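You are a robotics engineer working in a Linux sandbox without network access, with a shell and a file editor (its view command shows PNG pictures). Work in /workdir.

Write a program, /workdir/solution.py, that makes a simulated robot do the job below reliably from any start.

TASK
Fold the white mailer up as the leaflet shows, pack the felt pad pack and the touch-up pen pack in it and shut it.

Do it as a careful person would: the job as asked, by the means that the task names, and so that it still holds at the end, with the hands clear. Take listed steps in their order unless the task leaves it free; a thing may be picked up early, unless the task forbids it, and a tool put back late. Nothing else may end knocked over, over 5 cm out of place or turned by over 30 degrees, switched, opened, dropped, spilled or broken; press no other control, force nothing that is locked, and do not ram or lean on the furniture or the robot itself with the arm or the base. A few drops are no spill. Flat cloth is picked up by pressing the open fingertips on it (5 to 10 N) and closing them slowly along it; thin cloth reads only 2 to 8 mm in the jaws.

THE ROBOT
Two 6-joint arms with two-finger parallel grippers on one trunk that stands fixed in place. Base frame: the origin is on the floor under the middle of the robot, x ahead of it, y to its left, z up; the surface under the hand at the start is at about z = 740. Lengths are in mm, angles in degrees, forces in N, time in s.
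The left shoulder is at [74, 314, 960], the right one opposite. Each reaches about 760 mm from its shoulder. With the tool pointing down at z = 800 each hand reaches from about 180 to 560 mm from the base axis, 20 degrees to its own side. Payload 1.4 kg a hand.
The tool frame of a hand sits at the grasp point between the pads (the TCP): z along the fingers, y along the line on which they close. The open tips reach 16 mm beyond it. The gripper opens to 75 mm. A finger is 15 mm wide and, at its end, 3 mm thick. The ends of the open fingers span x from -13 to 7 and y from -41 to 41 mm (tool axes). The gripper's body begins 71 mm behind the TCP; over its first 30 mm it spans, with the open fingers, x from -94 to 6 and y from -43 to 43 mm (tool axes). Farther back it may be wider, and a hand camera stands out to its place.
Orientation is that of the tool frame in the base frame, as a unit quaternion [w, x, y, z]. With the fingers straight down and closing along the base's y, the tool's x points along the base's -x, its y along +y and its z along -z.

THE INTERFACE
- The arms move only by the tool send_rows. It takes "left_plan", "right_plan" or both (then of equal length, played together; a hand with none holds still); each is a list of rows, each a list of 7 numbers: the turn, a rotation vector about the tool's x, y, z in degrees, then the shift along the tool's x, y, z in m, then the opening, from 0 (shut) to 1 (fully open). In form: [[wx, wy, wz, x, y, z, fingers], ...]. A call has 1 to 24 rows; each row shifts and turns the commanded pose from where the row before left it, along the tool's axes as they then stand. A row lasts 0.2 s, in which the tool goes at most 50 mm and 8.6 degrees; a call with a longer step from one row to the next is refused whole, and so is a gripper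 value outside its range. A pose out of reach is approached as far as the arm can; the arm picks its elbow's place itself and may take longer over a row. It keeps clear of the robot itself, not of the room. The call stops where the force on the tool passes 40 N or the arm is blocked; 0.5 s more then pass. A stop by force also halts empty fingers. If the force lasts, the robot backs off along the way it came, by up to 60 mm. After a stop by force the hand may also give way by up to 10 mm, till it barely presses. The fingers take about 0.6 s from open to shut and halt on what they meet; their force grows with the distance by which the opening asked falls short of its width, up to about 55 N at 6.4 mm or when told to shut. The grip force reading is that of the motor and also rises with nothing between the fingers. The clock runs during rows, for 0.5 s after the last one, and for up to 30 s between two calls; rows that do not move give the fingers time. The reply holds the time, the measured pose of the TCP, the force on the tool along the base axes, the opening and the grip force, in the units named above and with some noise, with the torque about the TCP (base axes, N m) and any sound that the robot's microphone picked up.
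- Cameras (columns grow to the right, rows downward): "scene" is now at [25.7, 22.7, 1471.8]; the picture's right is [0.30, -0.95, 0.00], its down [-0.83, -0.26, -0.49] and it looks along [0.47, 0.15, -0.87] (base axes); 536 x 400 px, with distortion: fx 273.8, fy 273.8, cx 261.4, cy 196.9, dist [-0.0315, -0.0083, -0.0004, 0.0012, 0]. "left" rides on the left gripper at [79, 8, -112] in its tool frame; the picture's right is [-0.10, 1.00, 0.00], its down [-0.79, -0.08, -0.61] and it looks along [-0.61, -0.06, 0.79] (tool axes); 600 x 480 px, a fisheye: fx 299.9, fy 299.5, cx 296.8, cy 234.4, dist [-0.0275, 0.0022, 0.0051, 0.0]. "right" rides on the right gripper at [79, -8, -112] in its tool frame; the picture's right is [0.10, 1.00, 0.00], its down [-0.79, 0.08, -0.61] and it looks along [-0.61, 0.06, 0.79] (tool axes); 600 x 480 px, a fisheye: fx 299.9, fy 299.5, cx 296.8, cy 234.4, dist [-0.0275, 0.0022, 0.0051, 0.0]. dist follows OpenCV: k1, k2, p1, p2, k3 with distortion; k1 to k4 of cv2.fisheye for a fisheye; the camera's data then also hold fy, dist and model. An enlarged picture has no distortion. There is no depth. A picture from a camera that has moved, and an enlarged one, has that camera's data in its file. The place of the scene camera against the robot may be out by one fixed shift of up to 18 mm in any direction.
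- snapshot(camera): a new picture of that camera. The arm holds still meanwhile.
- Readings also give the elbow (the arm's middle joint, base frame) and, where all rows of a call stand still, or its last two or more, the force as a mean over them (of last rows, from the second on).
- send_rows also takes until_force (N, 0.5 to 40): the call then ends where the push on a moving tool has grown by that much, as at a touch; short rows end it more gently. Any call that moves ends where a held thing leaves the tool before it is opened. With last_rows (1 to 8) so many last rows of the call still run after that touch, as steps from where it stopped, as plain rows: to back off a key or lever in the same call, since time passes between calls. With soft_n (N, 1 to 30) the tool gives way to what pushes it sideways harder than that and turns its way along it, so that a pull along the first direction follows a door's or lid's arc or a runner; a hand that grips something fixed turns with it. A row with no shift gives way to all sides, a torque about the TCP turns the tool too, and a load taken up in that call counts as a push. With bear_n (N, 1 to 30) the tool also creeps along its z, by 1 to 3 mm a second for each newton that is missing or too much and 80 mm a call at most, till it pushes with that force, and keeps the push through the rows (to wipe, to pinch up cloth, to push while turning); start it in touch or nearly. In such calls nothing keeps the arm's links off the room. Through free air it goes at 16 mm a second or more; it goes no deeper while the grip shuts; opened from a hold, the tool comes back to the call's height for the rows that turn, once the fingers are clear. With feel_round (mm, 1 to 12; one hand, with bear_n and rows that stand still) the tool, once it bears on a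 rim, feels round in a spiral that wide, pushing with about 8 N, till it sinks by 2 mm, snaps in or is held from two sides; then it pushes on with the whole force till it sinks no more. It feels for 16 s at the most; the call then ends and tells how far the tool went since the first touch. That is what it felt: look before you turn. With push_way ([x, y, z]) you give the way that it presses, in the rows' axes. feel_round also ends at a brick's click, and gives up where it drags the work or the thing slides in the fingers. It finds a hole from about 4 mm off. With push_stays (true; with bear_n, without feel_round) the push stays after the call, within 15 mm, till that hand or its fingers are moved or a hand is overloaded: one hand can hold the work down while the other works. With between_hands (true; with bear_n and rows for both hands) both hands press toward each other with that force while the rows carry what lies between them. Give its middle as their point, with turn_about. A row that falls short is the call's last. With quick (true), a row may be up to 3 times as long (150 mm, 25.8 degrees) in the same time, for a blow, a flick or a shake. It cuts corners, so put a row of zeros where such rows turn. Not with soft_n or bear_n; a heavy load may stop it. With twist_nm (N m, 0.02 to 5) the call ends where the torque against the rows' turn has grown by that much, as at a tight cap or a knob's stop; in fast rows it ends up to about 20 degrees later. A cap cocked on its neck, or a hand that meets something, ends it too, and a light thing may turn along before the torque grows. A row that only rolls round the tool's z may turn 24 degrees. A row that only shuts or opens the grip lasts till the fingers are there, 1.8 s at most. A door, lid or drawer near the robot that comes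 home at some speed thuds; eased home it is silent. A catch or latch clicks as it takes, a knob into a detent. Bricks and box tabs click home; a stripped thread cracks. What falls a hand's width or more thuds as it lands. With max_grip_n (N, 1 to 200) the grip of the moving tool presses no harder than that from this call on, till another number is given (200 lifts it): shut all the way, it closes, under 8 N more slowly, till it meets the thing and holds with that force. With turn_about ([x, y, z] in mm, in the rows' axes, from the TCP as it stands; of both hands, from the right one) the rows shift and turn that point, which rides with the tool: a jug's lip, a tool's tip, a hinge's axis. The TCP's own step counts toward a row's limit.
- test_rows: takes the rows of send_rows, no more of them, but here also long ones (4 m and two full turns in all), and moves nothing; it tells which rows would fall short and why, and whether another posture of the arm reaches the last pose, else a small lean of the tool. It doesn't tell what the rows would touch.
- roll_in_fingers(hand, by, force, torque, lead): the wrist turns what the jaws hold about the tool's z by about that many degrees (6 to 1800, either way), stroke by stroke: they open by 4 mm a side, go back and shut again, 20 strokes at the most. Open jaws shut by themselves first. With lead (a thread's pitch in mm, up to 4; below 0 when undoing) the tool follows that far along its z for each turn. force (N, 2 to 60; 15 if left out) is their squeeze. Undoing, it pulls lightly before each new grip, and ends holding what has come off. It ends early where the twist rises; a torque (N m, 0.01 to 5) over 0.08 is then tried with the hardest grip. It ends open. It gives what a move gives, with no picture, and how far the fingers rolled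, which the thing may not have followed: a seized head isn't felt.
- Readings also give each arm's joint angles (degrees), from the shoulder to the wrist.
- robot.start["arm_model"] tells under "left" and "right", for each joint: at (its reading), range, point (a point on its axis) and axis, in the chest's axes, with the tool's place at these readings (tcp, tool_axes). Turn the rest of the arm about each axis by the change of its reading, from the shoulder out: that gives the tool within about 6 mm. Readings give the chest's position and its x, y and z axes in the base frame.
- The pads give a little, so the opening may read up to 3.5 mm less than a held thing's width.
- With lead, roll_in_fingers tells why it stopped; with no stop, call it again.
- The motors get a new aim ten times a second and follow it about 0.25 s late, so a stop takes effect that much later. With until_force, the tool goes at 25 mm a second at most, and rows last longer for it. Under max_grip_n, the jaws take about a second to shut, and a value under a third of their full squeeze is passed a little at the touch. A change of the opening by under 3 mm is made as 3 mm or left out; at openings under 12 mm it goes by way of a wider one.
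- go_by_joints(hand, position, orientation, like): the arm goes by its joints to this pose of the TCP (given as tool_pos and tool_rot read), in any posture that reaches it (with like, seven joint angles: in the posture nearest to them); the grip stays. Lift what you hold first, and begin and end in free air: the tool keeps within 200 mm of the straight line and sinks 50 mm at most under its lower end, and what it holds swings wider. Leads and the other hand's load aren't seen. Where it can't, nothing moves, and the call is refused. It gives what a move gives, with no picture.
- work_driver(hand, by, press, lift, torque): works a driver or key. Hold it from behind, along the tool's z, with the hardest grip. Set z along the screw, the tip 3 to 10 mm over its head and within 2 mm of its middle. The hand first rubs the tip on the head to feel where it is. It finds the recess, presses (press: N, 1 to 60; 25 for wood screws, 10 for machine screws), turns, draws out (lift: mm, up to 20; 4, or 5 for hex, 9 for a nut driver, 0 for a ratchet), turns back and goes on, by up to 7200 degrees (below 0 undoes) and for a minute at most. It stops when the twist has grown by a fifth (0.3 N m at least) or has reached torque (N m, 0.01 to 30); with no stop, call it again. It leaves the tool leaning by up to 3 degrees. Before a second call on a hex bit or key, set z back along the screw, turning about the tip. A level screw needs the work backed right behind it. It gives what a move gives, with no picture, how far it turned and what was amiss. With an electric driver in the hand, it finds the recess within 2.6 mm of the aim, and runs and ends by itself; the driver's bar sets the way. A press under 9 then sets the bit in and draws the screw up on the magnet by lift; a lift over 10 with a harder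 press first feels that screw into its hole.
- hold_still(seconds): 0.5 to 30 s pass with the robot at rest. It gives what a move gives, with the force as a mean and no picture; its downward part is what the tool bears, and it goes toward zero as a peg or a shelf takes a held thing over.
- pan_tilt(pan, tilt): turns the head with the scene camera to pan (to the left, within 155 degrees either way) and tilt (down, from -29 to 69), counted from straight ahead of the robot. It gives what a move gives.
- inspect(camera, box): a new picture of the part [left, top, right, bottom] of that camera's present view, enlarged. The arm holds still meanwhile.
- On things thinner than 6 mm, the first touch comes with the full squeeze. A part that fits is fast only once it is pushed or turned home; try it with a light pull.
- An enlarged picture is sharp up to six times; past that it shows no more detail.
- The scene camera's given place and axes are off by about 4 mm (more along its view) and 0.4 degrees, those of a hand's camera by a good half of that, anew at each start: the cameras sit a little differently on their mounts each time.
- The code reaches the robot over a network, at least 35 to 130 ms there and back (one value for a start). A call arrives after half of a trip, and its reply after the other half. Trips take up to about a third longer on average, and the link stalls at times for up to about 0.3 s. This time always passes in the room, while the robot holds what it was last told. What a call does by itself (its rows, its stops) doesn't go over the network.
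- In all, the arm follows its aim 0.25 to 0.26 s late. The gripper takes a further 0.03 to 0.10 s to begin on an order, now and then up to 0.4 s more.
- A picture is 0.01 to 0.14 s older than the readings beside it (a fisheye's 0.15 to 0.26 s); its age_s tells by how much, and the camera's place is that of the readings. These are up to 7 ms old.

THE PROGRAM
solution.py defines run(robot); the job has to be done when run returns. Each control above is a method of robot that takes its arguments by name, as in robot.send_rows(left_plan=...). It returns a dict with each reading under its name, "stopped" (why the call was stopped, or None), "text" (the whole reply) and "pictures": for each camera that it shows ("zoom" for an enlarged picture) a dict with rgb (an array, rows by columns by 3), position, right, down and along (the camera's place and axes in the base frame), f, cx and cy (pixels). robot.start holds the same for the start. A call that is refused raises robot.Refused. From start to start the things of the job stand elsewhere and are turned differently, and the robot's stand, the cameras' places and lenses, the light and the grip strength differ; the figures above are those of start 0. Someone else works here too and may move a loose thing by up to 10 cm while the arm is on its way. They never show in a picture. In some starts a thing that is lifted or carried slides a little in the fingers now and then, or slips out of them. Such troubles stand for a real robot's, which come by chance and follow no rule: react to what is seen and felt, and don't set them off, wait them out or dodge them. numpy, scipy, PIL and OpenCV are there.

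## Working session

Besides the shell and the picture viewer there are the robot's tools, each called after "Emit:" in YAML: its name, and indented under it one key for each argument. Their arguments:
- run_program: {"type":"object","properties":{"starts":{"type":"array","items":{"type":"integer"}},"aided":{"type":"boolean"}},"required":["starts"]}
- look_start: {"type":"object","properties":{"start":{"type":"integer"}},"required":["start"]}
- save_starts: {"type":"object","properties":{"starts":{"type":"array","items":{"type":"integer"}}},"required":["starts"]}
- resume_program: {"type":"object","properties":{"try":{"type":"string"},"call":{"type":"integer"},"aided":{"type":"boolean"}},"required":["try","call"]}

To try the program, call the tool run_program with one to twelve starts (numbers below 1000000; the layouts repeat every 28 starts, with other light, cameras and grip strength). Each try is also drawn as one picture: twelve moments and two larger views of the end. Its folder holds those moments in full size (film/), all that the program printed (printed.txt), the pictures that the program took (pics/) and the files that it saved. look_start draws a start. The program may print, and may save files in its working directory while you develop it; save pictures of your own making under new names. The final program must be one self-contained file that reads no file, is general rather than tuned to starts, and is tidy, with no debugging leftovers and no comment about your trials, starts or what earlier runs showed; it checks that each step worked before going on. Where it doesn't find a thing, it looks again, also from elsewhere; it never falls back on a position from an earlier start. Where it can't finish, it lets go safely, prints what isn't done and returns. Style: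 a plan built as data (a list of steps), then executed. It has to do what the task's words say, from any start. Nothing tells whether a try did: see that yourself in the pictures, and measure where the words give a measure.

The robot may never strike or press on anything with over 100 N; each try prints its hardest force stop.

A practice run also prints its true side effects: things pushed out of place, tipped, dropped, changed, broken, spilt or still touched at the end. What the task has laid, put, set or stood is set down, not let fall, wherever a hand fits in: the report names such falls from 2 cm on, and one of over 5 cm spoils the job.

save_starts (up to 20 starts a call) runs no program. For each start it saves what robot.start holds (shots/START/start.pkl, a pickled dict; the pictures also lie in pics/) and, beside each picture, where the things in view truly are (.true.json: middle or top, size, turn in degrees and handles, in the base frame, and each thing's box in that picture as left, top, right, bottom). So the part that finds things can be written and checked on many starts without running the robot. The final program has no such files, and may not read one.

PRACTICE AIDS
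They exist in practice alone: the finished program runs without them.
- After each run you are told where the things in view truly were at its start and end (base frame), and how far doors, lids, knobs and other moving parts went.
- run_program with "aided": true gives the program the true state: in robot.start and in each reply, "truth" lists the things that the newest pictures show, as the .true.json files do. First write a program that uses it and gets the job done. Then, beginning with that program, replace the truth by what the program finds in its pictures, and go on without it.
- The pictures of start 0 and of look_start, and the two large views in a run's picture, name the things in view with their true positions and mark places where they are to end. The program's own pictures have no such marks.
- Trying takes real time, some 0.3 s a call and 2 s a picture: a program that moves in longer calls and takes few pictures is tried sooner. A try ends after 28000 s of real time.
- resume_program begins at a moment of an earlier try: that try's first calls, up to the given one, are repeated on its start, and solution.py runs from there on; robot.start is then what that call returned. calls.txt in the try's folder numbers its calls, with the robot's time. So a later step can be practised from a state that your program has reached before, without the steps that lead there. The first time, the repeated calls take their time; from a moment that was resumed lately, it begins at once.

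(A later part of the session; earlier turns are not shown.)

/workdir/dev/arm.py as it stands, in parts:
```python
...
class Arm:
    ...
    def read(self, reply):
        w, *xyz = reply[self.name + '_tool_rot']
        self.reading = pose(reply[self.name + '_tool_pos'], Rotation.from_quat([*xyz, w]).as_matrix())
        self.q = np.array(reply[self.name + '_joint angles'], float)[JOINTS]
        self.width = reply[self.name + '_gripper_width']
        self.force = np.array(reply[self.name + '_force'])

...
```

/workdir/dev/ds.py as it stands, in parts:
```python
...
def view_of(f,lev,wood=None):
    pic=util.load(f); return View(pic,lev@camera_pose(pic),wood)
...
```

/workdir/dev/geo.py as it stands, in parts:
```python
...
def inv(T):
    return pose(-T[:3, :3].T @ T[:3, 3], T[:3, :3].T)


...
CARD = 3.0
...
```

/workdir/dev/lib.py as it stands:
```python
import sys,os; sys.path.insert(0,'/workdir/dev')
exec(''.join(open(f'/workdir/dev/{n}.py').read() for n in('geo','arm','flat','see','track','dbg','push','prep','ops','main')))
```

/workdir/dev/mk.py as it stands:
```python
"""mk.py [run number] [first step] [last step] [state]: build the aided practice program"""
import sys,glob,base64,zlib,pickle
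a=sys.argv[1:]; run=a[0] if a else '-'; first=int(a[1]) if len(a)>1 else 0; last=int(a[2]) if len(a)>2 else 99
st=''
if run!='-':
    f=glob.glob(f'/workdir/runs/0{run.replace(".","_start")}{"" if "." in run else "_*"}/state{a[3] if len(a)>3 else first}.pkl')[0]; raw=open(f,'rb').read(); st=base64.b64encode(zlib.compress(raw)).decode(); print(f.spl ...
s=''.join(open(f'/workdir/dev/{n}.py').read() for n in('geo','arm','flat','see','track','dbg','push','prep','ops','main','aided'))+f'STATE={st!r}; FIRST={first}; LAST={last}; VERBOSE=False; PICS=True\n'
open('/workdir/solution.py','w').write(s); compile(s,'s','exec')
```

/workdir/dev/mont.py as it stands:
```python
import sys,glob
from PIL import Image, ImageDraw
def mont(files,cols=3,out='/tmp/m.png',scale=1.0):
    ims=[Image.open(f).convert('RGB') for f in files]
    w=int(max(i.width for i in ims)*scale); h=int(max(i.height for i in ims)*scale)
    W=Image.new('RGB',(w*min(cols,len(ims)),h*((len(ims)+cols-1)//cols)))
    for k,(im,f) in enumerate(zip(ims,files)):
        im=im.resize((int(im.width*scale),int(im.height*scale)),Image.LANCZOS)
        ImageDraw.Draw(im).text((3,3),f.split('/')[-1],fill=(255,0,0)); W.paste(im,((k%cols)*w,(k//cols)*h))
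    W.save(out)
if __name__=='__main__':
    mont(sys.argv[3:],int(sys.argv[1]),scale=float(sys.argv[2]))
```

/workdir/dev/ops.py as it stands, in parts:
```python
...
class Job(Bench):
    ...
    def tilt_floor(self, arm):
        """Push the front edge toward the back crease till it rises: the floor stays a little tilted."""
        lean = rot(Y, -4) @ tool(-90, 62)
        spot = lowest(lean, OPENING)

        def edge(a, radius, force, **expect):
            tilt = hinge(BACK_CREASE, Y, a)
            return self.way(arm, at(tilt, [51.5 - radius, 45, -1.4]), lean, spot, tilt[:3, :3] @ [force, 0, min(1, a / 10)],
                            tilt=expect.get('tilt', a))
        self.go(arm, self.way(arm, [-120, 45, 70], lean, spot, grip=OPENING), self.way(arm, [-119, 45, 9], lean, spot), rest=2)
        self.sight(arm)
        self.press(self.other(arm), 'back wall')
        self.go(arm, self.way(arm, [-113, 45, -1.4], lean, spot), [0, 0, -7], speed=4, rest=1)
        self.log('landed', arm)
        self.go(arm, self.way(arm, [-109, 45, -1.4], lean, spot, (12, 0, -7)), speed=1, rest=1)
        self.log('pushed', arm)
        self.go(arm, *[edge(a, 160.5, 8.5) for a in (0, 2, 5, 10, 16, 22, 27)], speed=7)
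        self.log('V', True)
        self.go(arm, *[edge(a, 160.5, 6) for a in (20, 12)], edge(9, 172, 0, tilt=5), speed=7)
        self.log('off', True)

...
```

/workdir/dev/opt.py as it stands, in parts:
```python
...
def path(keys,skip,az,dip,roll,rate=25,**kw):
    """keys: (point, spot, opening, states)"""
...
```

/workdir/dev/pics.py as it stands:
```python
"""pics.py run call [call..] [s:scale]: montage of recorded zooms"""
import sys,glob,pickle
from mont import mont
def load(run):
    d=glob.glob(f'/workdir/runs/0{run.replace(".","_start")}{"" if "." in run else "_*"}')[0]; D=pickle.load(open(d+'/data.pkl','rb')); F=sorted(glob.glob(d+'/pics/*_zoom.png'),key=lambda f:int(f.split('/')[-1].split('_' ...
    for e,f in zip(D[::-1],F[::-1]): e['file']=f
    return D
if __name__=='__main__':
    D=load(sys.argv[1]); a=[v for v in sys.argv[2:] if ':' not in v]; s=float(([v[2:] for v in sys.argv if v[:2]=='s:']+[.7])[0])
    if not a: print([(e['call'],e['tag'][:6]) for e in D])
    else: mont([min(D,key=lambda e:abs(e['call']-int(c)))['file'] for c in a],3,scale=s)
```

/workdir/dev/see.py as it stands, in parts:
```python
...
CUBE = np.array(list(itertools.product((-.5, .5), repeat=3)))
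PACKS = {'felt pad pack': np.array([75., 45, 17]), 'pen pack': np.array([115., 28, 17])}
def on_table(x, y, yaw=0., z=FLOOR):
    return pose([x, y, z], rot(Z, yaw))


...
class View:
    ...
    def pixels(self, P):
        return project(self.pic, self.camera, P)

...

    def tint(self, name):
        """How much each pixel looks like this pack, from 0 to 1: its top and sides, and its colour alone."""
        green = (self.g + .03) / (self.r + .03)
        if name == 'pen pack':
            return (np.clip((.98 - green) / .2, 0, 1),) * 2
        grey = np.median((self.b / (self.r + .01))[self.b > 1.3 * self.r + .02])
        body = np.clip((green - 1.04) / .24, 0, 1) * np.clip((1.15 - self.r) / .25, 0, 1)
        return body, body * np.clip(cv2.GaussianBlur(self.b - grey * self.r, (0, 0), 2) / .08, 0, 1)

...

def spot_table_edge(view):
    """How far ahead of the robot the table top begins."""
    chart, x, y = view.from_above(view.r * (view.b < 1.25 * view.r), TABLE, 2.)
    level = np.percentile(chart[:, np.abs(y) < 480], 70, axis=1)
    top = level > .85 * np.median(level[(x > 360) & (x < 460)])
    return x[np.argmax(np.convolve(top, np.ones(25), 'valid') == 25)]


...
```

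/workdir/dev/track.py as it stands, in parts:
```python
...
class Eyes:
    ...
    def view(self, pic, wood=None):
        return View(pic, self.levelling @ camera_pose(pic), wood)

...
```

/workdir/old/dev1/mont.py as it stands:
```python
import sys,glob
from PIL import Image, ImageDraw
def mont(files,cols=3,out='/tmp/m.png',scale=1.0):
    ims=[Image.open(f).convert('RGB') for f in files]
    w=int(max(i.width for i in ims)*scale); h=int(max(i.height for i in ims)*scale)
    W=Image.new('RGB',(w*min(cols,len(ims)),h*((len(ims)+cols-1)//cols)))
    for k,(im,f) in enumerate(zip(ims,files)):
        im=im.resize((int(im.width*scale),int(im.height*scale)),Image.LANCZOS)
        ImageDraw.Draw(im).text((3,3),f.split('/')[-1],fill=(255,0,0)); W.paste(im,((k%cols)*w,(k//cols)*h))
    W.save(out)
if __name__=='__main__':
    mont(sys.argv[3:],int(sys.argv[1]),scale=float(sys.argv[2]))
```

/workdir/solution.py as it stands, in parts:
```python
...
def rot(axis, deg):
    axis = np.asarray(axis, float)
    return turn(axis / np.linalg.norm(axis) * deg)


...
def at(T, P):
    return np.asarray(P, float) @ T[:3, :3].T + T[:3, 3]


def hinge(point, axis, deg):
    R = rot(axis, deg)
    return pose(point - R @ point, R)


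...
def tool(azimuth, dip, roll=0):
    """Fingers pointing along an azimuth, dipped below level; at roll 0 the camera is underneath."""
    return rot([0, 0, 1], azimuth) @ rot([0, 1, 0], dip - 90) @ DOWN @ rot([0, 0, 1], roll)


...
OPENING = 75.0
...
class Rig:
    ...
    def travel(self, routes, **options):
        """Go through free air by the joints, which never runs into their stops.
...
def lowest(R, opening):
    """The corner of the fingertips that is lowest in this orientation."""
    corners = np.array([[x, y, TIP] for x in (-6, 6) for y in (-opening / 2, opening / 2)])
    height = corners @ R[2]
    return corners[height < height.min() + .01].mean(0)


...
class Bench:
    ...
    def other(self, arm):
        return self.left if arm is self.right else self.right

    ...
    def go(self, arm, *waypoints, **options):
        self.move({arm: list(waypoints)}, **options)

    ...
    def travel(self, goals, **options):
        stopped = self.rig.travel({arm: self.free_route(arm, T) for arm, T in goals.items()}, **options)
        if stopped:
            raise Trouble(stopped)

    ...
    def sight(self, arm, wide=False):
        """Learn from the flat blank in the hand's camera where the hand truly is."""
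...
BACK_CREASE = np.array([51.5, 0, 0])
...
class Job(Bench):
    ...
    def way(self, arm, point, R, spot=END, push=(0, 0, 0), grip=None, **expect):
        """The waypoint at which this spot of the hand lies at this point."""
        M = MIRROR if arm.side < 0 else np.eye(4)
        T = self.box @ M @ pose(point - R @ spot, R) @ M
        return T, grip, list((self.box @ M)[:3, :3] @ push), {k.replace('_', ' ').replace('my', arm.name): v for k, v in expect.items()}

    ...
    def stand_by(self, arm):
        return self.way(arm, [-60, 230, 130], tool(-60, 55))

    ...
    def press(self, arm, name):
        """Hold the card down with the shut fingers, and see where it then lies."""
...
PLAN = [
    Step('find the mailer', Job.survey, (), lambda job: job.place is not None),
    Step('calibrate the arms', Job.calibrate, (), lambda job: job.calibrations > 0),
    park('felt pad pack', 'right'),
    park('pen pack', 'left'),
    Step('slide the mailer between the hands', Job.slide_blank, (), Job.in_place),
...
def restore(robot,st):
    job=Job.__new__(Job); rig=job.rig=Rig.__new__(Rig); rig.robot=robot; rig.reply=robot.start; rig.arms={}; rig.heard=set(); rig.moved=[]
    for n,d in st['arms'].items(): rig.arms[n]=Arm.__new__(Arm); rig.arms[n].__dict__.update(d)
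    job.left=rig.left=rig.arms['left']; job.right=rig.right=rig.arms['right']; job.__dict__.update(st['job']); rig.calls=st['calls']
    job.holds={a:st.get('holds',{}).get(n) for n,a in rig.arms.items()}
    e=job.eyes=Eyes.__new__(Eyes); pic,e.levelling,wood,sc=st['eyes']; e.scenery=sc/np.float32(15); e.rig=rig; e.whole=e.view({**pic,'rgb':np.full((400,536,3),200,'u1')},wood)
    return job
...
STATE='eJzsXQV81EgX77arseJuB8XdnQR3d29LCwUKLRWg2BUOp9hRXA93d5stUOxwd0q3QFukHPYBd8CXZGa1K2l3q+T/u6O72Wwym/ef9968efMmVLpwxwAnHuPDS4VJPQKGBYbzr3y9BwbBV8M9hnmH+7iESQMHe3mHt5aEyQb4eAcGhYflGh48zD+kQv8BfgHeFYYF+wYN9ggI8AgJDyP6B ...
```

View /tmp/m.png

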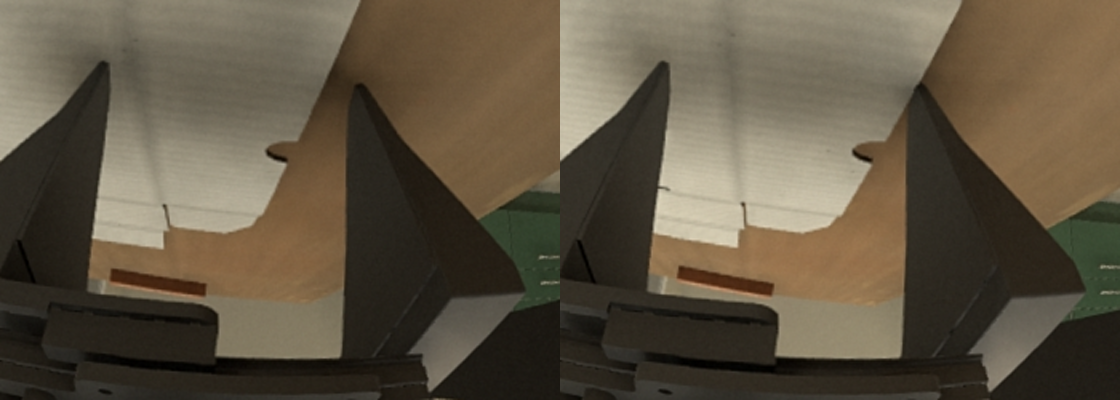

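```bash
cd /workdir/dev; cat > /tmp/x.py <<'E'
def tilt_test(self, arm, L, F, steps):
        lean = rot(Y, -L) @ tool(-90, 62)
        spot = lowest(lean, OPENING)
        def edge(a, radius, force, **expect):
            tilt = hinge(BACK_CREASE, Y, a)
            return self.way(arm, at(tilt, [51.5 - radius, 45, -1.4]), lean, spot, tilt[:3, :3] @ [force, 0, min(1, a / 10)])
        self.go(arm, self.way(arm, [-120, 45, 70], lean, spot, grip=OPENING), self.way(arm, [-119, 45, 9], lean, spot), rest=2)
        self.sight(arm)
        if not self.holds[self.other(arm)]: self.press(self.other(arm), 'back wall')
        self.go(arm, self.way(arm, [-113, 45, -1.4], lean, spot), [0, 0, -7], speed=4, rest=1)
        self.log('landed', arm)
        self.go(arm, self.way(arm, [-109, 45, -1.4], lean, spot, (12, 0, -7)), speed=1, rest=1)
        self.log('pushed', arm)
        for a in steps:
            self.go(arm, edge(a, 160.5, F), speed=7)
            self.log('a=%s'%a, arm)
        self.log('x',True)
        self.go(arm, edge(3, 172, 0), speed=7)
def run(robot):
    global JOB,AIDED
    AIDED=True; JOB=job=restore(robot,pickle.loads(zlib.decompress(base64.b64decode(STATE)))); job.step=6; job.loose=PLAN[6].loose
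    job.travel({each: job.stand_by(each)[0] for each in job.holds})
    for L in (4,8,12):
        tilt_test(job,job.right,L,8.5,(0,1,2,4))
E
python mk.py 83.4 6 7; sed -i 's/VERBOSE=False/VERBOSE=True/' ../solution.py; cat /tmp/x.py >> ../solution.py
```

```text
083_start4 call 372
```

Emit:
resume_program:
  try: "083_start4"
  call: 372
  aided: true

```text
start 4: the program ran to its end; ended at 503 s after 67 calls; force stops 0; side effects: ck box back is still touched; picture: runs/085_start4/film.png
truly, at the start (base frame, mm): white mailer middle [335.0, 17.0, 741.0], turned 24.0 degrees; felt pad pack middle [380.0, -391.0, 748.0], turned 9.0 degrees; white mailer inside top [334.0, 21.0, 743.0], turned 24.0 degrees; touch-up pen pack middle [485.0, 346.0, 748.0], turned 169.0 degrees; white mailer right lid wing middle [365.0, 205.0, 741.0], turned to 0.0 degrees (shut 90.0, open 0.0); white mailer right back ear middle [406.0, 135.0, 741.0], turned to 0.0 degrees (shut 90.0, open 0.0); white mailer lid middle [271.0, 163.0, 741.0], turned to -0.0 degrees (shut 90.0, open 0.0); white mailer back wall middle [303.0, 91.0, 741.0], turned to -0.0 degrees (shut 90.0, open 0.0); white mailer tuck flap middle [241.0, 232.0, 741.0], turned to -0.0 degrees (shut 90.0, open 0.0); white mailer right outer wall middle [447.0, 66.0, 741.0], turned to -0.0 degrees (shut 90.0, open 0.0); white mailer right wall top middle [477.0, 79.0, 741.0], turned to -0.0 degrees (shut 90.0, open 0.0); white mailer left front ear middle [264.0, -100.0, 741.0], turned to -0.0 degrees (shut 90.0, open 0.0); white mailer right inner wall middle [506.0, 92.0, 741.0], turned to -0.0 degrees (shut 90.0, open 0.0); white mailer front wall middle [367.0, -56.0, 741.0], turned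 to 0.0 degrees (shut 90.0, open 0.0); white mailer left lid wing middle [177.0, 122.0, 741.0], turned to 0.0 degrees (shut 90.0, open 0.0); white mailer left outer wall middle [223.0, -32.0, 741.0], turned to -0.0 degrees (shut 90.0, open 0.0)
truly, at the end (base frame, mm): white mailer middle [451.0, 31.0, 742.0], turned -88.0 degrees; felt pad pack middle [380.0, -391.0, 748.0], turned 9.0 degrees; white mailer inside top [455.0, 31.0, 743.0], turned -88.0 degrees; touch-up pen pack middle [418.0, 441.0, 748.0], turned 170.0 degrees; white mailer back wall middle [532.0, 34.0, 741.0], turned to 0.0 degrees (shut 90.0, open 0.0); white mailer front wall middle [371.0, 28.0, 742.0], turned to 1.1 degrees (shut 90.0, open 0.0); white mailer lid middle [611.0, 38.0, 742.0], turned to 0.2 degrees (shut 90.0, open 0.0); white mailer right front ear middle [377.0, -84.0, 742.0], turned to -0.0 degrees (shut 90.0, open 0.0); white mailer left back ear middle [526.0, 147.0, 742.0], turned to 0.1 degrees (shut 90.0, open 0.0); white mailer right back ear middle [535.0, -78.0, 742.0], turned to 0.1 degrees (shut 90.0, open 0.0); white mailer left lid wing middle [607.0, 141.0, 742.0], turned to 0.1 degrees (shut 90.0, open 0.0); white mailer right lid wing middle [615.0, -65.0, 742.0], turned to 0.1 degrees (shut 90.0, open 0.0); white mailer right outer wall middle [456.0, -91.0, 742.0], turned to 0.1 degrees (shut 90.0, open 0.0); white mailer tuck flap middle [686.0, 41.0, 742.0], turned to 0.0 degrees (shut 90.0, open 0.0); white mailer right wall top middle [457.0, -124.0, 742.0], turned to -0.0 degrees (shut 90.0, open 0.0); white mailer left outer wall middle [446.0, 154.0, 742.0], turned to 0.0 degrees (shut 90.0, open 0.0)
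truly, parts that move: white mailer right lid wing turns from 90 (shut) to 0 (open) degrees: 0 at the start, 0 to 0.1 on the way, 0.1 at the end; white mailer right back ear turns from 90 (shut) to 0 (open) degrees: 0 at the start, 0 to 0.1 on the way, 0.1 at the end; white mailer lid turns from 90 (shut) to 0 (open) degrees: -0 at the start, -0 to 0.2 on the way, 0.2 at the end; white mailer back wall turns from 90 (shut) to 0 (open) degrees: -0 at the start, -0 to 4.4 on the way, 0 at the end; white mailer tuck flap turns from 90 (shut) to 0 (open) degrees: -0 at the start, -0 to -0 on the way, 0 at the end; white mailer right outer wall turns from 90 (shut) to 0 (open) degrees: -0 at the start, -0 to 0.1 on the way, 0.1 at the end; white mailer right wall top turns from 90 (shut) to 0 (open) degrees: -0 at the start, -0 to -0 on the way, -0 at the end; white mailer left front ear turns from 90 (shut) to 0 (open) degrees: -0 at the start, -0 to -0 on the way, 0 at the end
```

```bash
cd /workdir/dev; cut -c1-130 ../runs/085_start4/log.txt; python - <<'E'
import glob,cv2,numpy as np
F=sorted(glob.glob('/workdir/runs/085_start4/pics/*_right.png'))
ims=[cv2.imread(f)[150:260,190:410] for f in F]; print(len(ims))
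cv2.imwrite('/tmp/m.png',np.vstack([np.hstack(ims[7*k+1:7*k+7]) for k in range(len(ims)//7)]))
E
```

```text
  sight right True [-1.  -0.7 -0.4] [-0.1 -0.   0. ]
  377 held: @447,35,742 y0 t0 | l[ 96 -11  -3]w0
  378 look [434.6  23.7] 0.1 q0.90 
  381 landed tips [-116.4  -51.4   -1.2] [-41.5 -51.7   2.8] F[-2. -0.  1.]:  | r[-79 -46   4]w75
  384 pushed tips [-101.4  -52.5   -0.8] [-26.8 -52.8   6. ] F[-9. -2.  0.]: @448,34,742 y1 | r[-64 -47   5]w75
  386 a=0 tips [-102.1  -51.9    2.3] [-27.4 -52.    8.9] F[-5. -1. -1.]: t1 | r[-65 -47   8]w75
  388 a=1 tips [-102.2  -51.6    4.3] [-27.5 -51.9  10.9] F[-6. -2. -2.]: @448,34,743 t2 | r[-65 -46  10]w75
  390 a=2 tips [-102.   -51.7    6.5] [-27.3 -51.8  13. ] F[-7. -2. -1.]: back=2 @448,34,744 | r[-65 -46  12]w75
  393 a=4 tips [-101.3  -51.2   13. ] [-26.6 -51.2  19.4] F[-7. -2. -1.]: back=4 @448,34,745 t4 | r[-64 -46  19]w75
  394 x:  | r[-64 -46  19]w75
  sight right True [-1.7  1.4 -0.1] [-0.1 -0.1 -0.6]
  400 landed tips [-118.5  -50.8   -1.8] [-44.  -51.    6.9] F[-1. -1.  1.]: @448,34,742 t0 | r[-82 -45   5]w75
  403 pushed tips [-100.9  -51.9   -0.1] [-26.8 -52.3  11.6] F[-8. -2. -0.]: @450,33,742 y2 | r[-64 -47   8]w75
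  406 a=0 tips [-101.2  -51.2    3.3] [-27.2 -51.2  15. ] F[-2. -0. -2.]: t1 | r[-65 -46  11]w75
  409 a=1 tips [-101.3  -51.5    5.2] [-27.3 -51.4  16.9] F[-6. -2. -2.]: back=2 @450,33,743 t2 | r[-65 -46  14]w75
  412 a=2 tips [-101.   -51.4    8.4] [-26.9 -51.4  20.1] F[-6. -1. -2.]: back=3 @450,33,744 t3 | r[-64 -46  17]w75
  415 a=4 tips [-100.7  -51.6   14.1] [-26.6 -51.6  26. ] F[-2.  1. -2.]: back=4 @450,33,746 t5 | r[-64 -46  22]w75
  416 x:  | r[-64 -46  22]w75
  sight right True [-2.   1.9 -0. ] [ 0.   0.1 -0.5]
  422 landed tips [-119.8  -51.7   -1.6] [-46.  -51.8  12. ] F[2. 1. 3.]: @450,33,742 t0 | r[-84 -46   8]w75
  425 pushed tips [-100.6  -53.2    2. ] [-27.5 -53.8  19. ] F[-4.  0. -0.]: @451,31,742 | r[-65 -48  13]w75
  428 a=0 tips [-101.1  -52.6    3.3] [-28.  -52.9  20.2] F[-4. -1. -1.]: t1 | r[-65 -47  14]w75
  431 a=1 tips [-101.2  -52.7    5.3] [-28.1 -53.   22.2] F[-6. -2. -1.]: @451,31,743 | r[-65 -47  16]w75
  434 a=2 tips [-101.2  -52.7    7.7] [-28.2 -52.8  24.7] F[-4. -2. -2.]: back=2 @451,31,744 t2 | r[-65 -47  19]w75
  437 a=4 tips [-100.9  -52.6   13. ] [-27.9 -52.8  30.1] F[-5. -3. -2.]: back=4 @451,31,745 t4 | r[-65 -47  24]w75
  438 x:  | r[-65 -47  24]w75
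21
```

View /tmp/m.png

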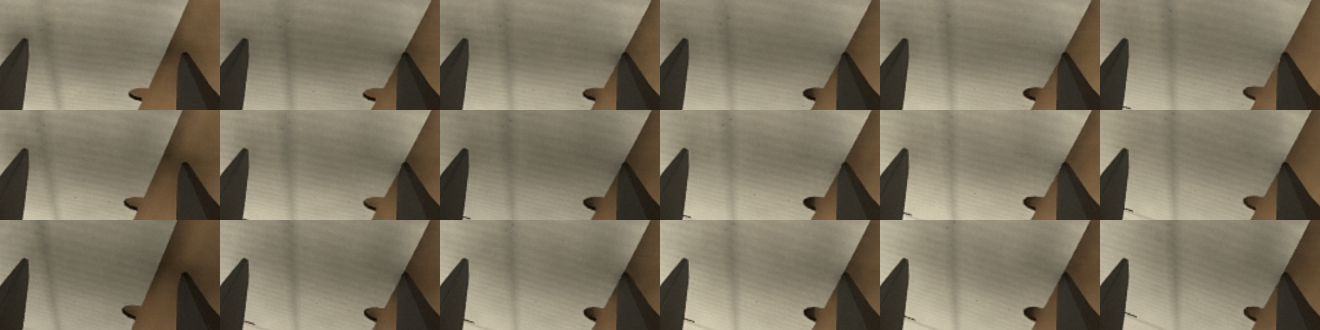

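```bash
cd /workdir/dev; python - <<'E'
s=open('ops.py').read()
s=s.replace("lean = rot(Y, -4) @ tool(-90, 62)\n        spot","lean = rot(Y, -6 - 2 * self.tries) @ tool(-90, 62)\n        spot")
s=s.replace("""        self.log('landed', arm)\n""","")
s=s.replace("""        self.log('pushed', arm)
        self.go(arm, *[edge(a, 160.5, 8.5) for a in (0, 2, 5, 10, 16, 22, 27)], speed=7)
""","""        self.log('pushed', arm)
        self.go(arm, edge(0, 160.5, 8.5), rest=3)
        self.go(arm, *[edge(a, 160.5, 8.5) for a in (.4, .8, 1.3, 2, 3, 4.5, 6.5, 9, 16, 22, 27)], speed=7)
""")
open('ops.py','w').write(s)
E
cat ds.py; cat /tmp/pk.py; sed -n '/== pack the felt/,$p' ../runs/083_start1/log.txt | head -9;  sed -n '/== pack the felt/,$p' ../runs/083_start3/log.txt | head -9
```

```text
from lib import *
import glob,util
from pics import load as _load
def view_of(f,lev,wood=None):
    pic=util.load(f); return View(pic,lev@camera_pose(pic),wood)
def dataset(run,looks=True):
    D=_load(run); d=os.path.dirname(D[0]['file']); num=lambda f:int(f.split('/')[-1].split('_')[0])
    S=[f for f in glob.glob(d+'/*_scene.png') if num(f)<num(D[0]['file'])]
    if D[0]['step']!=6 or not S: S=[f for f in glob.glob('/workdir/runs/'+({'10':'067_start10'}.get(d.split('start')[1][:-5]) or '081_start'+d.split('start')[1][:-5])+'/pics/*_scene.png') if '10/' in f or num(f)<num(_load('81.'+d.split('start')[1][:-5])[0]['file'])]
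    whole=view_of(max(S,key=num),D[0]['levelling'],D[0]['wood'])
    for e in D: e['whole']=whole; e['old']=run in('75','76','77','80')
    return [e for e in D if e['tag']=='look' or not looks]
def scenery_of(whole):
    B=spot_blank(whole); m=np.zeros(whole.r.shape,'u1')
    for p in PANELS.values(): cv2.fillPoly(m,[whole.pixels(at(B,np.c_[p[3],np.zeros(len(p[3]))])).round().astype('i4')],1)
    return whole.faces()*(1-cv2.dilate(m,np.ones((7,7))))
_S={}
def likeness(e):
    v=view_of(e['file'],e['levelling'],e['wood']); w=e['whole']
    if id(w) not in _S: _S[id(w)]=scenery_of(w)
    uv=w.pixels(on_level(v.pic,v.camera,np.indices(v.r.shape)[::-1].reshape(2,-1).T,TABLE)).reshape(*v.r.shape,2).astype('f4')
    return Likeness(v,cv2.remap(_S[id(w)],uv,None,cv2.INTER_LINEAR),uncovered(v,[a[0] for a in e['arms'].values()]),'lid' in loose_of(e))
def loose_of(e):
    if 'loose' in e: return e['loose']
    k=e['step']
    if e['old']: k={21:21,22:21,23:21,24:23,25:24,26:25,27:26,28:26}.get(k,k)
    if k==26 and e['folds']['tuck']>95: return dict(lid=range(int(e['prior'][1]['lid'])-12,int(e['prior'][1]['lid'])+40,3),tuck=range(95,141,9))
    return PLAN[k].loose
def short(k): return ''.join(w[0] for w in k.split()) if ' ' in k else k
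def overlay(L,b,f):
    im=L.drawing(b,f); return (np.dstack([L.card,L.card,im])*(.45+.55*L.known[...,None])).astype('u1')

EARS=[f'{s} {w} ear' for s in HANDS for w in('front','back')]; WINGS=['left wing','right wing']
def slack_of(e,f):
    if 'slack' in e: return e['slack']
    j=Job.__new__(Job); j.folds=f; j.locked={s for s in HANDS if f[s+' outer']>82}; j.holds={0:'lid' if e['step']==23+e['old'] else 0}; return j.slack()
def settle(e,f):
    for s in HANDS:
        if f[s+' outer']>82 and e['step'] in(18,20): f.update({s+' outer':90,s+' top':81,s+' inner':98,s+' front ear':90,s+' back ear':90,'front':89,'back':89.5 if e['step']==20 else f['back']})
import sys; sys.path.insert(0,'/workdir/dev')
from lib import *
from pics import load
for run in sys.argv[1:]:
  D=load(run)
  for e in D:
    if e['step']>=21:
        B=np.linalg.inv(e['gauge'])@e['box']
        print(e['call'],e['tag'],{k[:4]:(at(inv(B),v[0]).round().tolist(),round(v[1]-heading(B)),v[2]) for k,v in e['packs'].items()})
== pack the felt pad pack try 0 (21) call 818
  felt pad pack [ 410. -382.] 129
  826 seen [-2.1 -1.6  0. ]: @451,-6,741 | r[ -60 -378   75]w75
  828 gripped:  | r[ -63 -381    4]w44
  831 in: li=99 | r[ 14 -44  38]w44
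  833 set: @451,-6,742 | r[ 17 -45  15]w44
  836 shove: @450,-6,741 | r[ 18 -25  15]w37
  839 look [444.8  13.2] 1.9 q0.89 
== pack the felt pad pack try 1 (21) call 840
== pack the felt pad pack try 0 (21) call 668
  felt pad pack [ 329.9 -471.3] 105
  677 seen [-3.  -0.7  0. ]: lfe=89 li=98 | r[-152 -460   76]w75
  679 gripped:  | r[-155 -459    5]w44
  682 in: lbe=89 | r[ 19 -41  38]w44
  684 set:  | r[ 20 -43  15]w44
  687 shove: @443,27,741 | r[ 23 -24  14]w37
  690 look [444.4  19.2] 5.5 q0.95 lw=-2 rw=-2
== pack the felt pad pack try 1 (21) call 691
```

```bash
cd /workdir/dev; cat > /tmp/p.py <<'E'
import sys; sys.path.insert(0,'/workdir/dev')
from ds import *
from pics import load
ims=[]
for run,steps in (('83.0',[21]),('83.1',[21]),('81.2',[22]),('80',[22,23])):
    D=load(run); e=[e for e in D if e['step'] in steps and e['tag']=='look'][0 if run[:2]=='83' else -1]
    v=view_of(e['file'],e['levelling'],e['wood']); uv=v.pixels(at(e['box'],[0,0,20])).astype(int); s=np.s_[max(uv[1]-70,0):max(uv[1]-70,0)+140,uv[0]-130:uv[0]+130]
    g=lambda a:np.dstack([a*255]*3).astype('u1')
    ims.append(np.hstack([v.pic['rgb'][...,::-1][s],g(v.tint('felt pad pack')[0])[s],g(v.tint('felt pad pack')[1])[s],g(v.tint('pen pack')[0])[s]]))
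cv2.imwrite('/tmp/m.png',np.vstack(ims))
E
python /tmp/p.py
```

```text
(no output)
```

View /tmp/m.png

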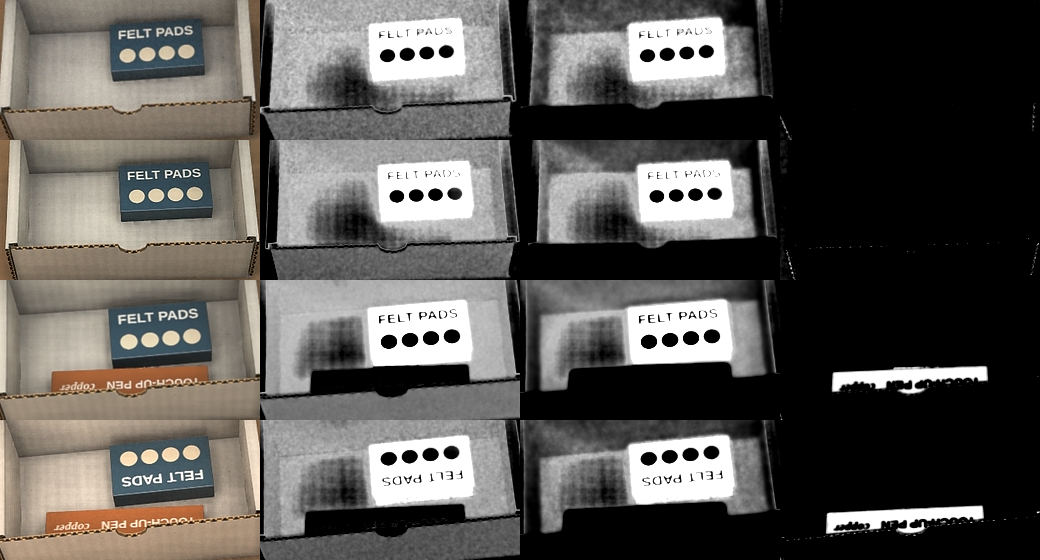

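```bash
cd /workdir/dev; python - <<'E'
s=open('see.py').read()
s=s.replace('''def spot_table_edge(view):''','''def spot_packed(view, box, name):
    """The outline of what shows of a pack in the tray, in the mailer's frame, or None."""
    length, width, height = PACKS[name]
    colour = view.tint(name)[0] > .7 if name == 'pen pack' else view.b > 1.45 * view.grey() * (view.r + .02)
    x, y = np.arange(-45, 75.), np.arange(-90, 91.)
    uv = view.pixels(at(box, np.stack(np.broadcast_arrays(x[:, None], y, CARD / 2 + height), -1))).astype('f4')
    chart = cv2.remap(colour.astype('u1'), uv[..., 0], uv[..., 1], cv2.INTER_NEAREST)
    chart = cv2.morphologyEx(cv2.morphologyEx(chart, cv2.MORPH_CLOSE, np.ones((5, 5))), cv2.MORPH_OPEN, np.ones((4, 4)))
    if chart.sum() < .15 * length * width:
        return None
    outline = max(cv2.findContours(chart, cv2.RETR_EXTERNAL, cv2.CHAIN_APPROX_NONE)[0], key=cv2.contourArea)
    return outline[:, 0, ::-1] + [x[0], y[0]]


def spot_table_edge(view):''')
s=s.replace("""        grey = np.median((self.b / (self.r + .01))[self.b > 1.3 * self.r + .02])
""","")
s=s.replace("self.b - grey * self.r","self.b - self.grey() * self.r")
s=s.replace('''    def tint(self, name):''','''    def grey(self):
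        """The ratio of blue to red in things without colour."""
        return np.median((self.b / (self.r + .01))[self.b > 1.3 * self.r + .02])

    def tint(self, name):''')
open('see.py','w').write(s)
E
cat > /tmp/p.py <<'E'
import sys; sys.path.insert(0,'/workdir/dev')
from ds import *
from pics import load
for run in sys.argv[1:]:
    for e in [e for e in load(run) if e['step']>=20 and e['tag']=='look'][:7]:
        v=view_of(e['file'],e['levelling'],e['wood']); B=np.linalg.inv(e['gauge'])@e['box']; o=''
        for n in PACKS:
            P=spot_packed(v,e['box'],n); t=[t for k,t in e['packs'].items() if n[:3] in k]
            o+=f" {n[:3]} "+('-' if P is None else f"x{P[:,0].min():.0f}..{P[:,0].max():.0f} y{P[:,1].min():.0f}..{P[:,1].max():.0f}")
            if t:
                Q=at(inv(B)@on_table(*t[0][0][:2],t[0][1]),CUBE*PACKS[n])
                if abs(Q[0,1])<100: o+=f" (true x{Q[:,0].min():.0f}..{Q[:,0].max():.0f} y{Q[:,1].min():.0f}..{Q[:,1].max():.0f})"
        print(run,e['call'],e['step'],'g%.2f'%v.grey(),o)
E
python /tmp/p.py 83.0 83.3 81.2 80 | cut -c1-150
```

```text
83.0 336 20 g1.50  fel - pen -
83.0 357 21 g1.47  fel x1..47 y-56..17 (true x1..49 y-58..18) pen -
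83.0 358 21 g1.47  fel x2..47 y-56..17 (true x1..49 y-58..18) pen -
83.0 386 21 g1.49  fel x2..47 y-56..17 (true x1..49 y-58..18) pen -
83.0 404 21 g1.49  fel x2..47 y-56..17 (true x1..49 y-58..18) pen -
83.0 420 21 g1.49  fel x2..47 y-56..17 (true x1..49 y-58..18) pen -
83.0 437 21 g1.49  fel x2..47 y-56..17 (true x1..49 y-58..18) pen -
83.3 668 20 g1.45  fel - pen -
83.3 690 21 g1.41  fel x4..49 y-59..13 (true x6..51 y-61..14) pen -
83.3 691 21 g1.42  fel x4..49 y-60..13 (true x6..51 y-61..14) pen -
83.3 713 21 g1.43  fel x4..49 y-59..13 (true x6..51 y-61..14) pen -
83.3 733 21 g1.43  fel x4..49 y-59..13 (true x6..51 y-61..14) pen -
83.3 755 21 g1.43  fel x4..49 y-59..13 (true x6..51 y-61..14) pen -
83.3 777 21 g1.43  fel x4..49 y-59..13 (true x6..51 y-61..14) pen -
81.2 470 20 g1.51  fel - pen -
81.2 495 21 g1.48  fel - pen x-27..-12 y-53..59 (true x-43..-11 y-56..60)
81.2 511 22 g1.47  fel x-5..40 y-57..15 (true x-5..41 y-60..16) pen x-27..-12 y-53..58 (true x-43..-11 y-56..60)
81.2 515 23 g1.49  fel x-5..40 y-57..15 (true x-6..41 y-60..16) pen x-27..-12 y-53..59 (true x-44..-11 y-56..60)
81.2 530 23 g1.49  fel x-4..40 y-58..15 (true x-5..41 y-60..16) pen x-24..-10 y-54..58 (true x-44..-10 y-56..60)
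81.2 543 24 g1.50  fel x-5..39 y-58..15 (true x-5..41 y-61..15) pen x-26..-12 y-54..59 (true x-44..-11 y-56..60)
81.2 546 25 g1.50  fel x-5..38 y-59..14 (true x-5..41 y-61..15) pen x-27..-13 y-54..58 (true x-44..-12 y-56..60)
80 424 20 g1.47  fel - pen -
80 448 21 g1.44  fel - pen x-33..-11 y-50..63 (true x-43..-9 y-52..64)
80 464 22 g1.44  fel x-1..42 y-59..14 (true x-3..43 y-61..14) pen x-33..-11 y-49..63 (true x-44..-9 y-51..65)
80 473 23 g1.45  fel x-1..42 y-59..14 (true x-2..44 y-61..14) pen x-33..-11 y-49..62 (true x-44..-8 y-52..65)
80 491 24 g1.45  fel x0..42 y-59..14 (true x-2..44 y-60..15) pen x-30..-9 y-49..63 (true x-44..-8 y-51..65)
80 505 25 g1.47  fel x-1..41 y-59..13 (true x-2..43 y-61..14) pen x-31..-11 y-50..62 (true x-44..-10 y-52..64)
80 506 25 g1.47  fel x-1..41 y-59..13 (true x-2..43 y-61..14) pen x-31..-11 y-50..63 (true x-44..-10 y-52..64)
```

```bash
cd /workdir/runs; sed -n '/== lift the right/,/== pack/p' 083_start3/log.txt | cut -c1-120 | head -70; grep -c . 083_start1/log.txt; sed -n '/== lay the felt/,/== calibrate the arms there/p' 083_start1/log.txt | grep -v sight | grep -E "blank|==|trouble|stroke" | tr '\n' ' ' | sed 's/ | [^b=]*/ /g; s/  */ /g' | cut -c1-2200
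```

```text
== lift the right flap try 0 (17) call 571
  576 held: back=86 @443,26,741 | l[-11  31   0]w0
  577 look [444.4  18.3] 4.4 q0.94 front=87 back=87 rw=-2
  581 touch:  | r[ -19 -171    3]w75
  582 lift: ri=12 ro=8 rt=12 | r[ -19 -162   41]w75
  583 lift: ri=-2 rt=6 | r[ -21 -134   57]w75
  585 look [444.5  18.2] 4.3 q0.96 front=87 back=87 rw=-3 rt=6
== lift the right flap try 1 (17) call 585
  589 touch:  | r[ -19 -171    3]w75
  590 lift: ri=11 ro=6 rt=22 | r[ -19 -159   43]w75
  591 lift: ri=13 ro=10 rt=39 | r[ -20 -141   57]w75
  593 look [444.5  18.1] 4.4 q0.96 front=87 back=87 rw=-2 rt=4 ri=14
== roll the right flap over try 0 (18) call 593
  594 under: ri=3 ro=4 rt=20 | r[   1 -185    6]w0
  596 up: ri=4 ro=86 rt=24 | r[  0 -88  81]w0
  597 open: rfe=98 ri=10 ro=91 rt=37 | r[  1 -88  73]w46
  599 over: ri=11 rt=79 | r[  1 -79  54]w50
  601 down: front=86 rbe=93 rfe=93 ri=54 ro=90 rt=98 | r[  3 -79  25]w27
  602 pinch: rbe=89 rfe=89 ri=65 ro=89 rt=96 | r[  3 -82  25]w20
  603 rock: ri=97 rt=74 | r[  4 -87  27]w15
  604 pull: rbe=90 rfe=90 ri=110 ro=90 rt=70 @443,25,741 | r[  2 -88  28]w9
  605 push: ri=108 rt=72 | r[  0 -91  23]w9
    606 {'heard': 'click'} None
  606 push: back=88 front=88 ri=98 rt=82 | r[ -4 -93  19]w9
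  612 look [443.9  17.4] 3.9 q0.92 front=89 back=88 rw=-3 ro=90 rt=81 ri=98
== lift the left flap try 0 (19) call 612
  617 held: rbe=89 rfe=89 ri=97 | r[ -6 -26  -3]w0
  618 look [444.3  17.1] 4.0 q0.98 front=89 back=89 rw=-3 lt=-2 li=2
  622 touch:  | l[-24 172   6]w75
  623 lift:  | l[-23 151  50]w75
  624 lift:  | l[-26 134  61]w75
  626 look [444.3  17.1] 3.9 q0.96 front=89 back=89 rw=-3
== lift the left flap try 1 (19) call 626
  630 touch:  | l[-23 172   6]w75
  631 lift:  | l[-23 154  50]w75
  632 lift:  | l[-25 136  62]w75
  634 look [444.3  17.1] 3.9 q0.97 front=89 back=89 rw=-3
== lift the left flap try 2 (19) call 634
  638 touch:  | l[-24 173   5]w75
  639 lift: li=11 lo=10 lt=12 | l[-24 163  47]w75
  640 lift: li=-2 lt=3 | l[-24 138  61]w75
  642 look [444.2  17.1] 3.9 q0.97 front=89 back=89 rw=-3
== lift the left flap try 3 (19) call 642
  646 touch:  | l[-24 172   5]w75
  647 lift: li=10 lo=8 lt=17 | l[-24 162  45]w75
  648 lift: li=14 lo=7 lt=36 | l[-24 147  59]w75
  650 look [444.3  17.1] 3.9 q0.97 front=89 back=89 rw=-3 li=16
== roll the left flap over try 0 (20) call 650
  651 under: li=3 lo=5 lt=19 | l[ -2 188  10]w0
  653 up: li=5 lo=82 lt=23 | l[-3 93 86]w0
  654 open: li=9 lo=90 lt=31 | l[-2 94 76]w46
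  656 over: li=12 lt=74 | l[-2 83 57]w52
  658 down: front=89 lfe=92 li=54 lt=98 | l[ 0 82 28]w25
  659 pinch: lbe=89 lfe=89 li=65 lo=89 lt=96 | l[ 0 85 28]w19
  660 rock: li=98 lt=74 @441,27,741 y5 | l[-2 90 31]w14
  661 pull: lbe=90 lfe=90 li=111 lo=90 lt=69 | l[-4 90 32]w9
    662 {'heard': 'click'} None
  662 push: back=89 li=99 lt=81 | l[-5 93 27]w9
  668 look [442.5  18.5] 4.9 q0.95 rw=-3 lo=90 lt=81 li=98
== pack the felt pad pack try 0 (21) call 668
296
== lay the felt pad pack aside try 0 (2) call 31 39 trouble stopped in row 9 (right hand): the held thing left the tool; the commanded pose is now the measured one: == lay the felt pad pack aside try 1 (2) call 39 == lay the pen pack aside try 0 (3) call 52 == slide the mailer between the hands try 0 (4) call 65 blank [536.1 90.3] -128.2 88 stroke 16 of 16: @545,59,742 y240 blank [538.4 78.6] -119.7 118 stroke 20 of 20: @539,39,742 y259 blank [533.3 58.5] -100.9 136 stroke 10 of 10: @545,44,742 y262 blank [538.9 64.4] -97.9 152 stroke 8 of 8: @553,53,742 y267 blank [547.1 72.7] -92.9 169 stroke 9 of 9: @543,24,742 y269 blank [537.2 42.7] -90.2 180 stroke 3 of 3: @546,38,742 blank [539.7 57.6] -90.6 197 stroke 9 of 9: @537,9,742 y-88 blank [530.7 27.7] -87.8 210 stroke 5 of 5: @537,39,742 blank [531.4 58.7] -88.2 226 stroke 8 of 8: @533,14,742 y-87 blank [526.8 33.5] -86.9 238 stroke 4 of 4: @533,33,742 y-86 blank [527.7 55.1] -85.8 254 stroke 8 of 8: @524,5,742 y-84 blank [518.2 25. ] -83.7 268 stroke 6 of 6: @524,42,742 y-83 blank [518.5 63.5] -82.2 288 stroke 12 of 12: @530,52,742 y-73 blank [524.4 71.9] -72.5 305 stroke 9 of 9: @535,58,742 y-67 blank [528.7 78. ] -66.4 319 stroke 6 of 6: @537,63,742 y-61 blank [531. 82.4] -60.6 336 stroke 9 of 9: @542,64,742 y-55 blank [536.4 83.4] -54.4 352 stroke 8 of 8: @551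,33,742 y-41 blank [544.6 53.1] -40.6 380 stroke 19 of 19: @537,25,742 y-37 blank [531.1 45.4] -37.0 403 stroke 15 of 15: @518,15,742 y-33 blank [512.8 34.9] -33.1 423 stroke 12 of 12: @506,5,742 y-30 blank [500.7 24.6] -29.9 441 stroke 10 of 10: @494,-7,742 y-26 blank [488.4 13.3] -26.1 457 stroke 8 of 8: @480,-19,742 y-22 blank [475. 0.6] -21.9 471 stroke 6 of 6: @466,-36,742 y-18 blank [461.4 -15.7] -17.3 490 stroke 10 of 10: @467,-24,742 y-14 ble the mailer does not follow the fingers: == slide the mailer between the hands try 1 (4) call 497 blank [462.1 -3.8] -13.7 510 stroke 6 of 6: @468,-25,742 y-8 blank [462.6 -4.6] -8.1 522 stroke 4 of 4: y-5 blank [462.9 -5.1] -5.0 533 stroke 3 of 3: @469,-24,742 y-3 blank [463.5 -4.7] -2.2 544 stroke 3 of 3: @456,-22,741 y-9 blank [450.4 -2.1] -8.3 559 stroke 6 of 6: @458,-7,742 y-3 blank [452.8 12.3] -2.2 57
```

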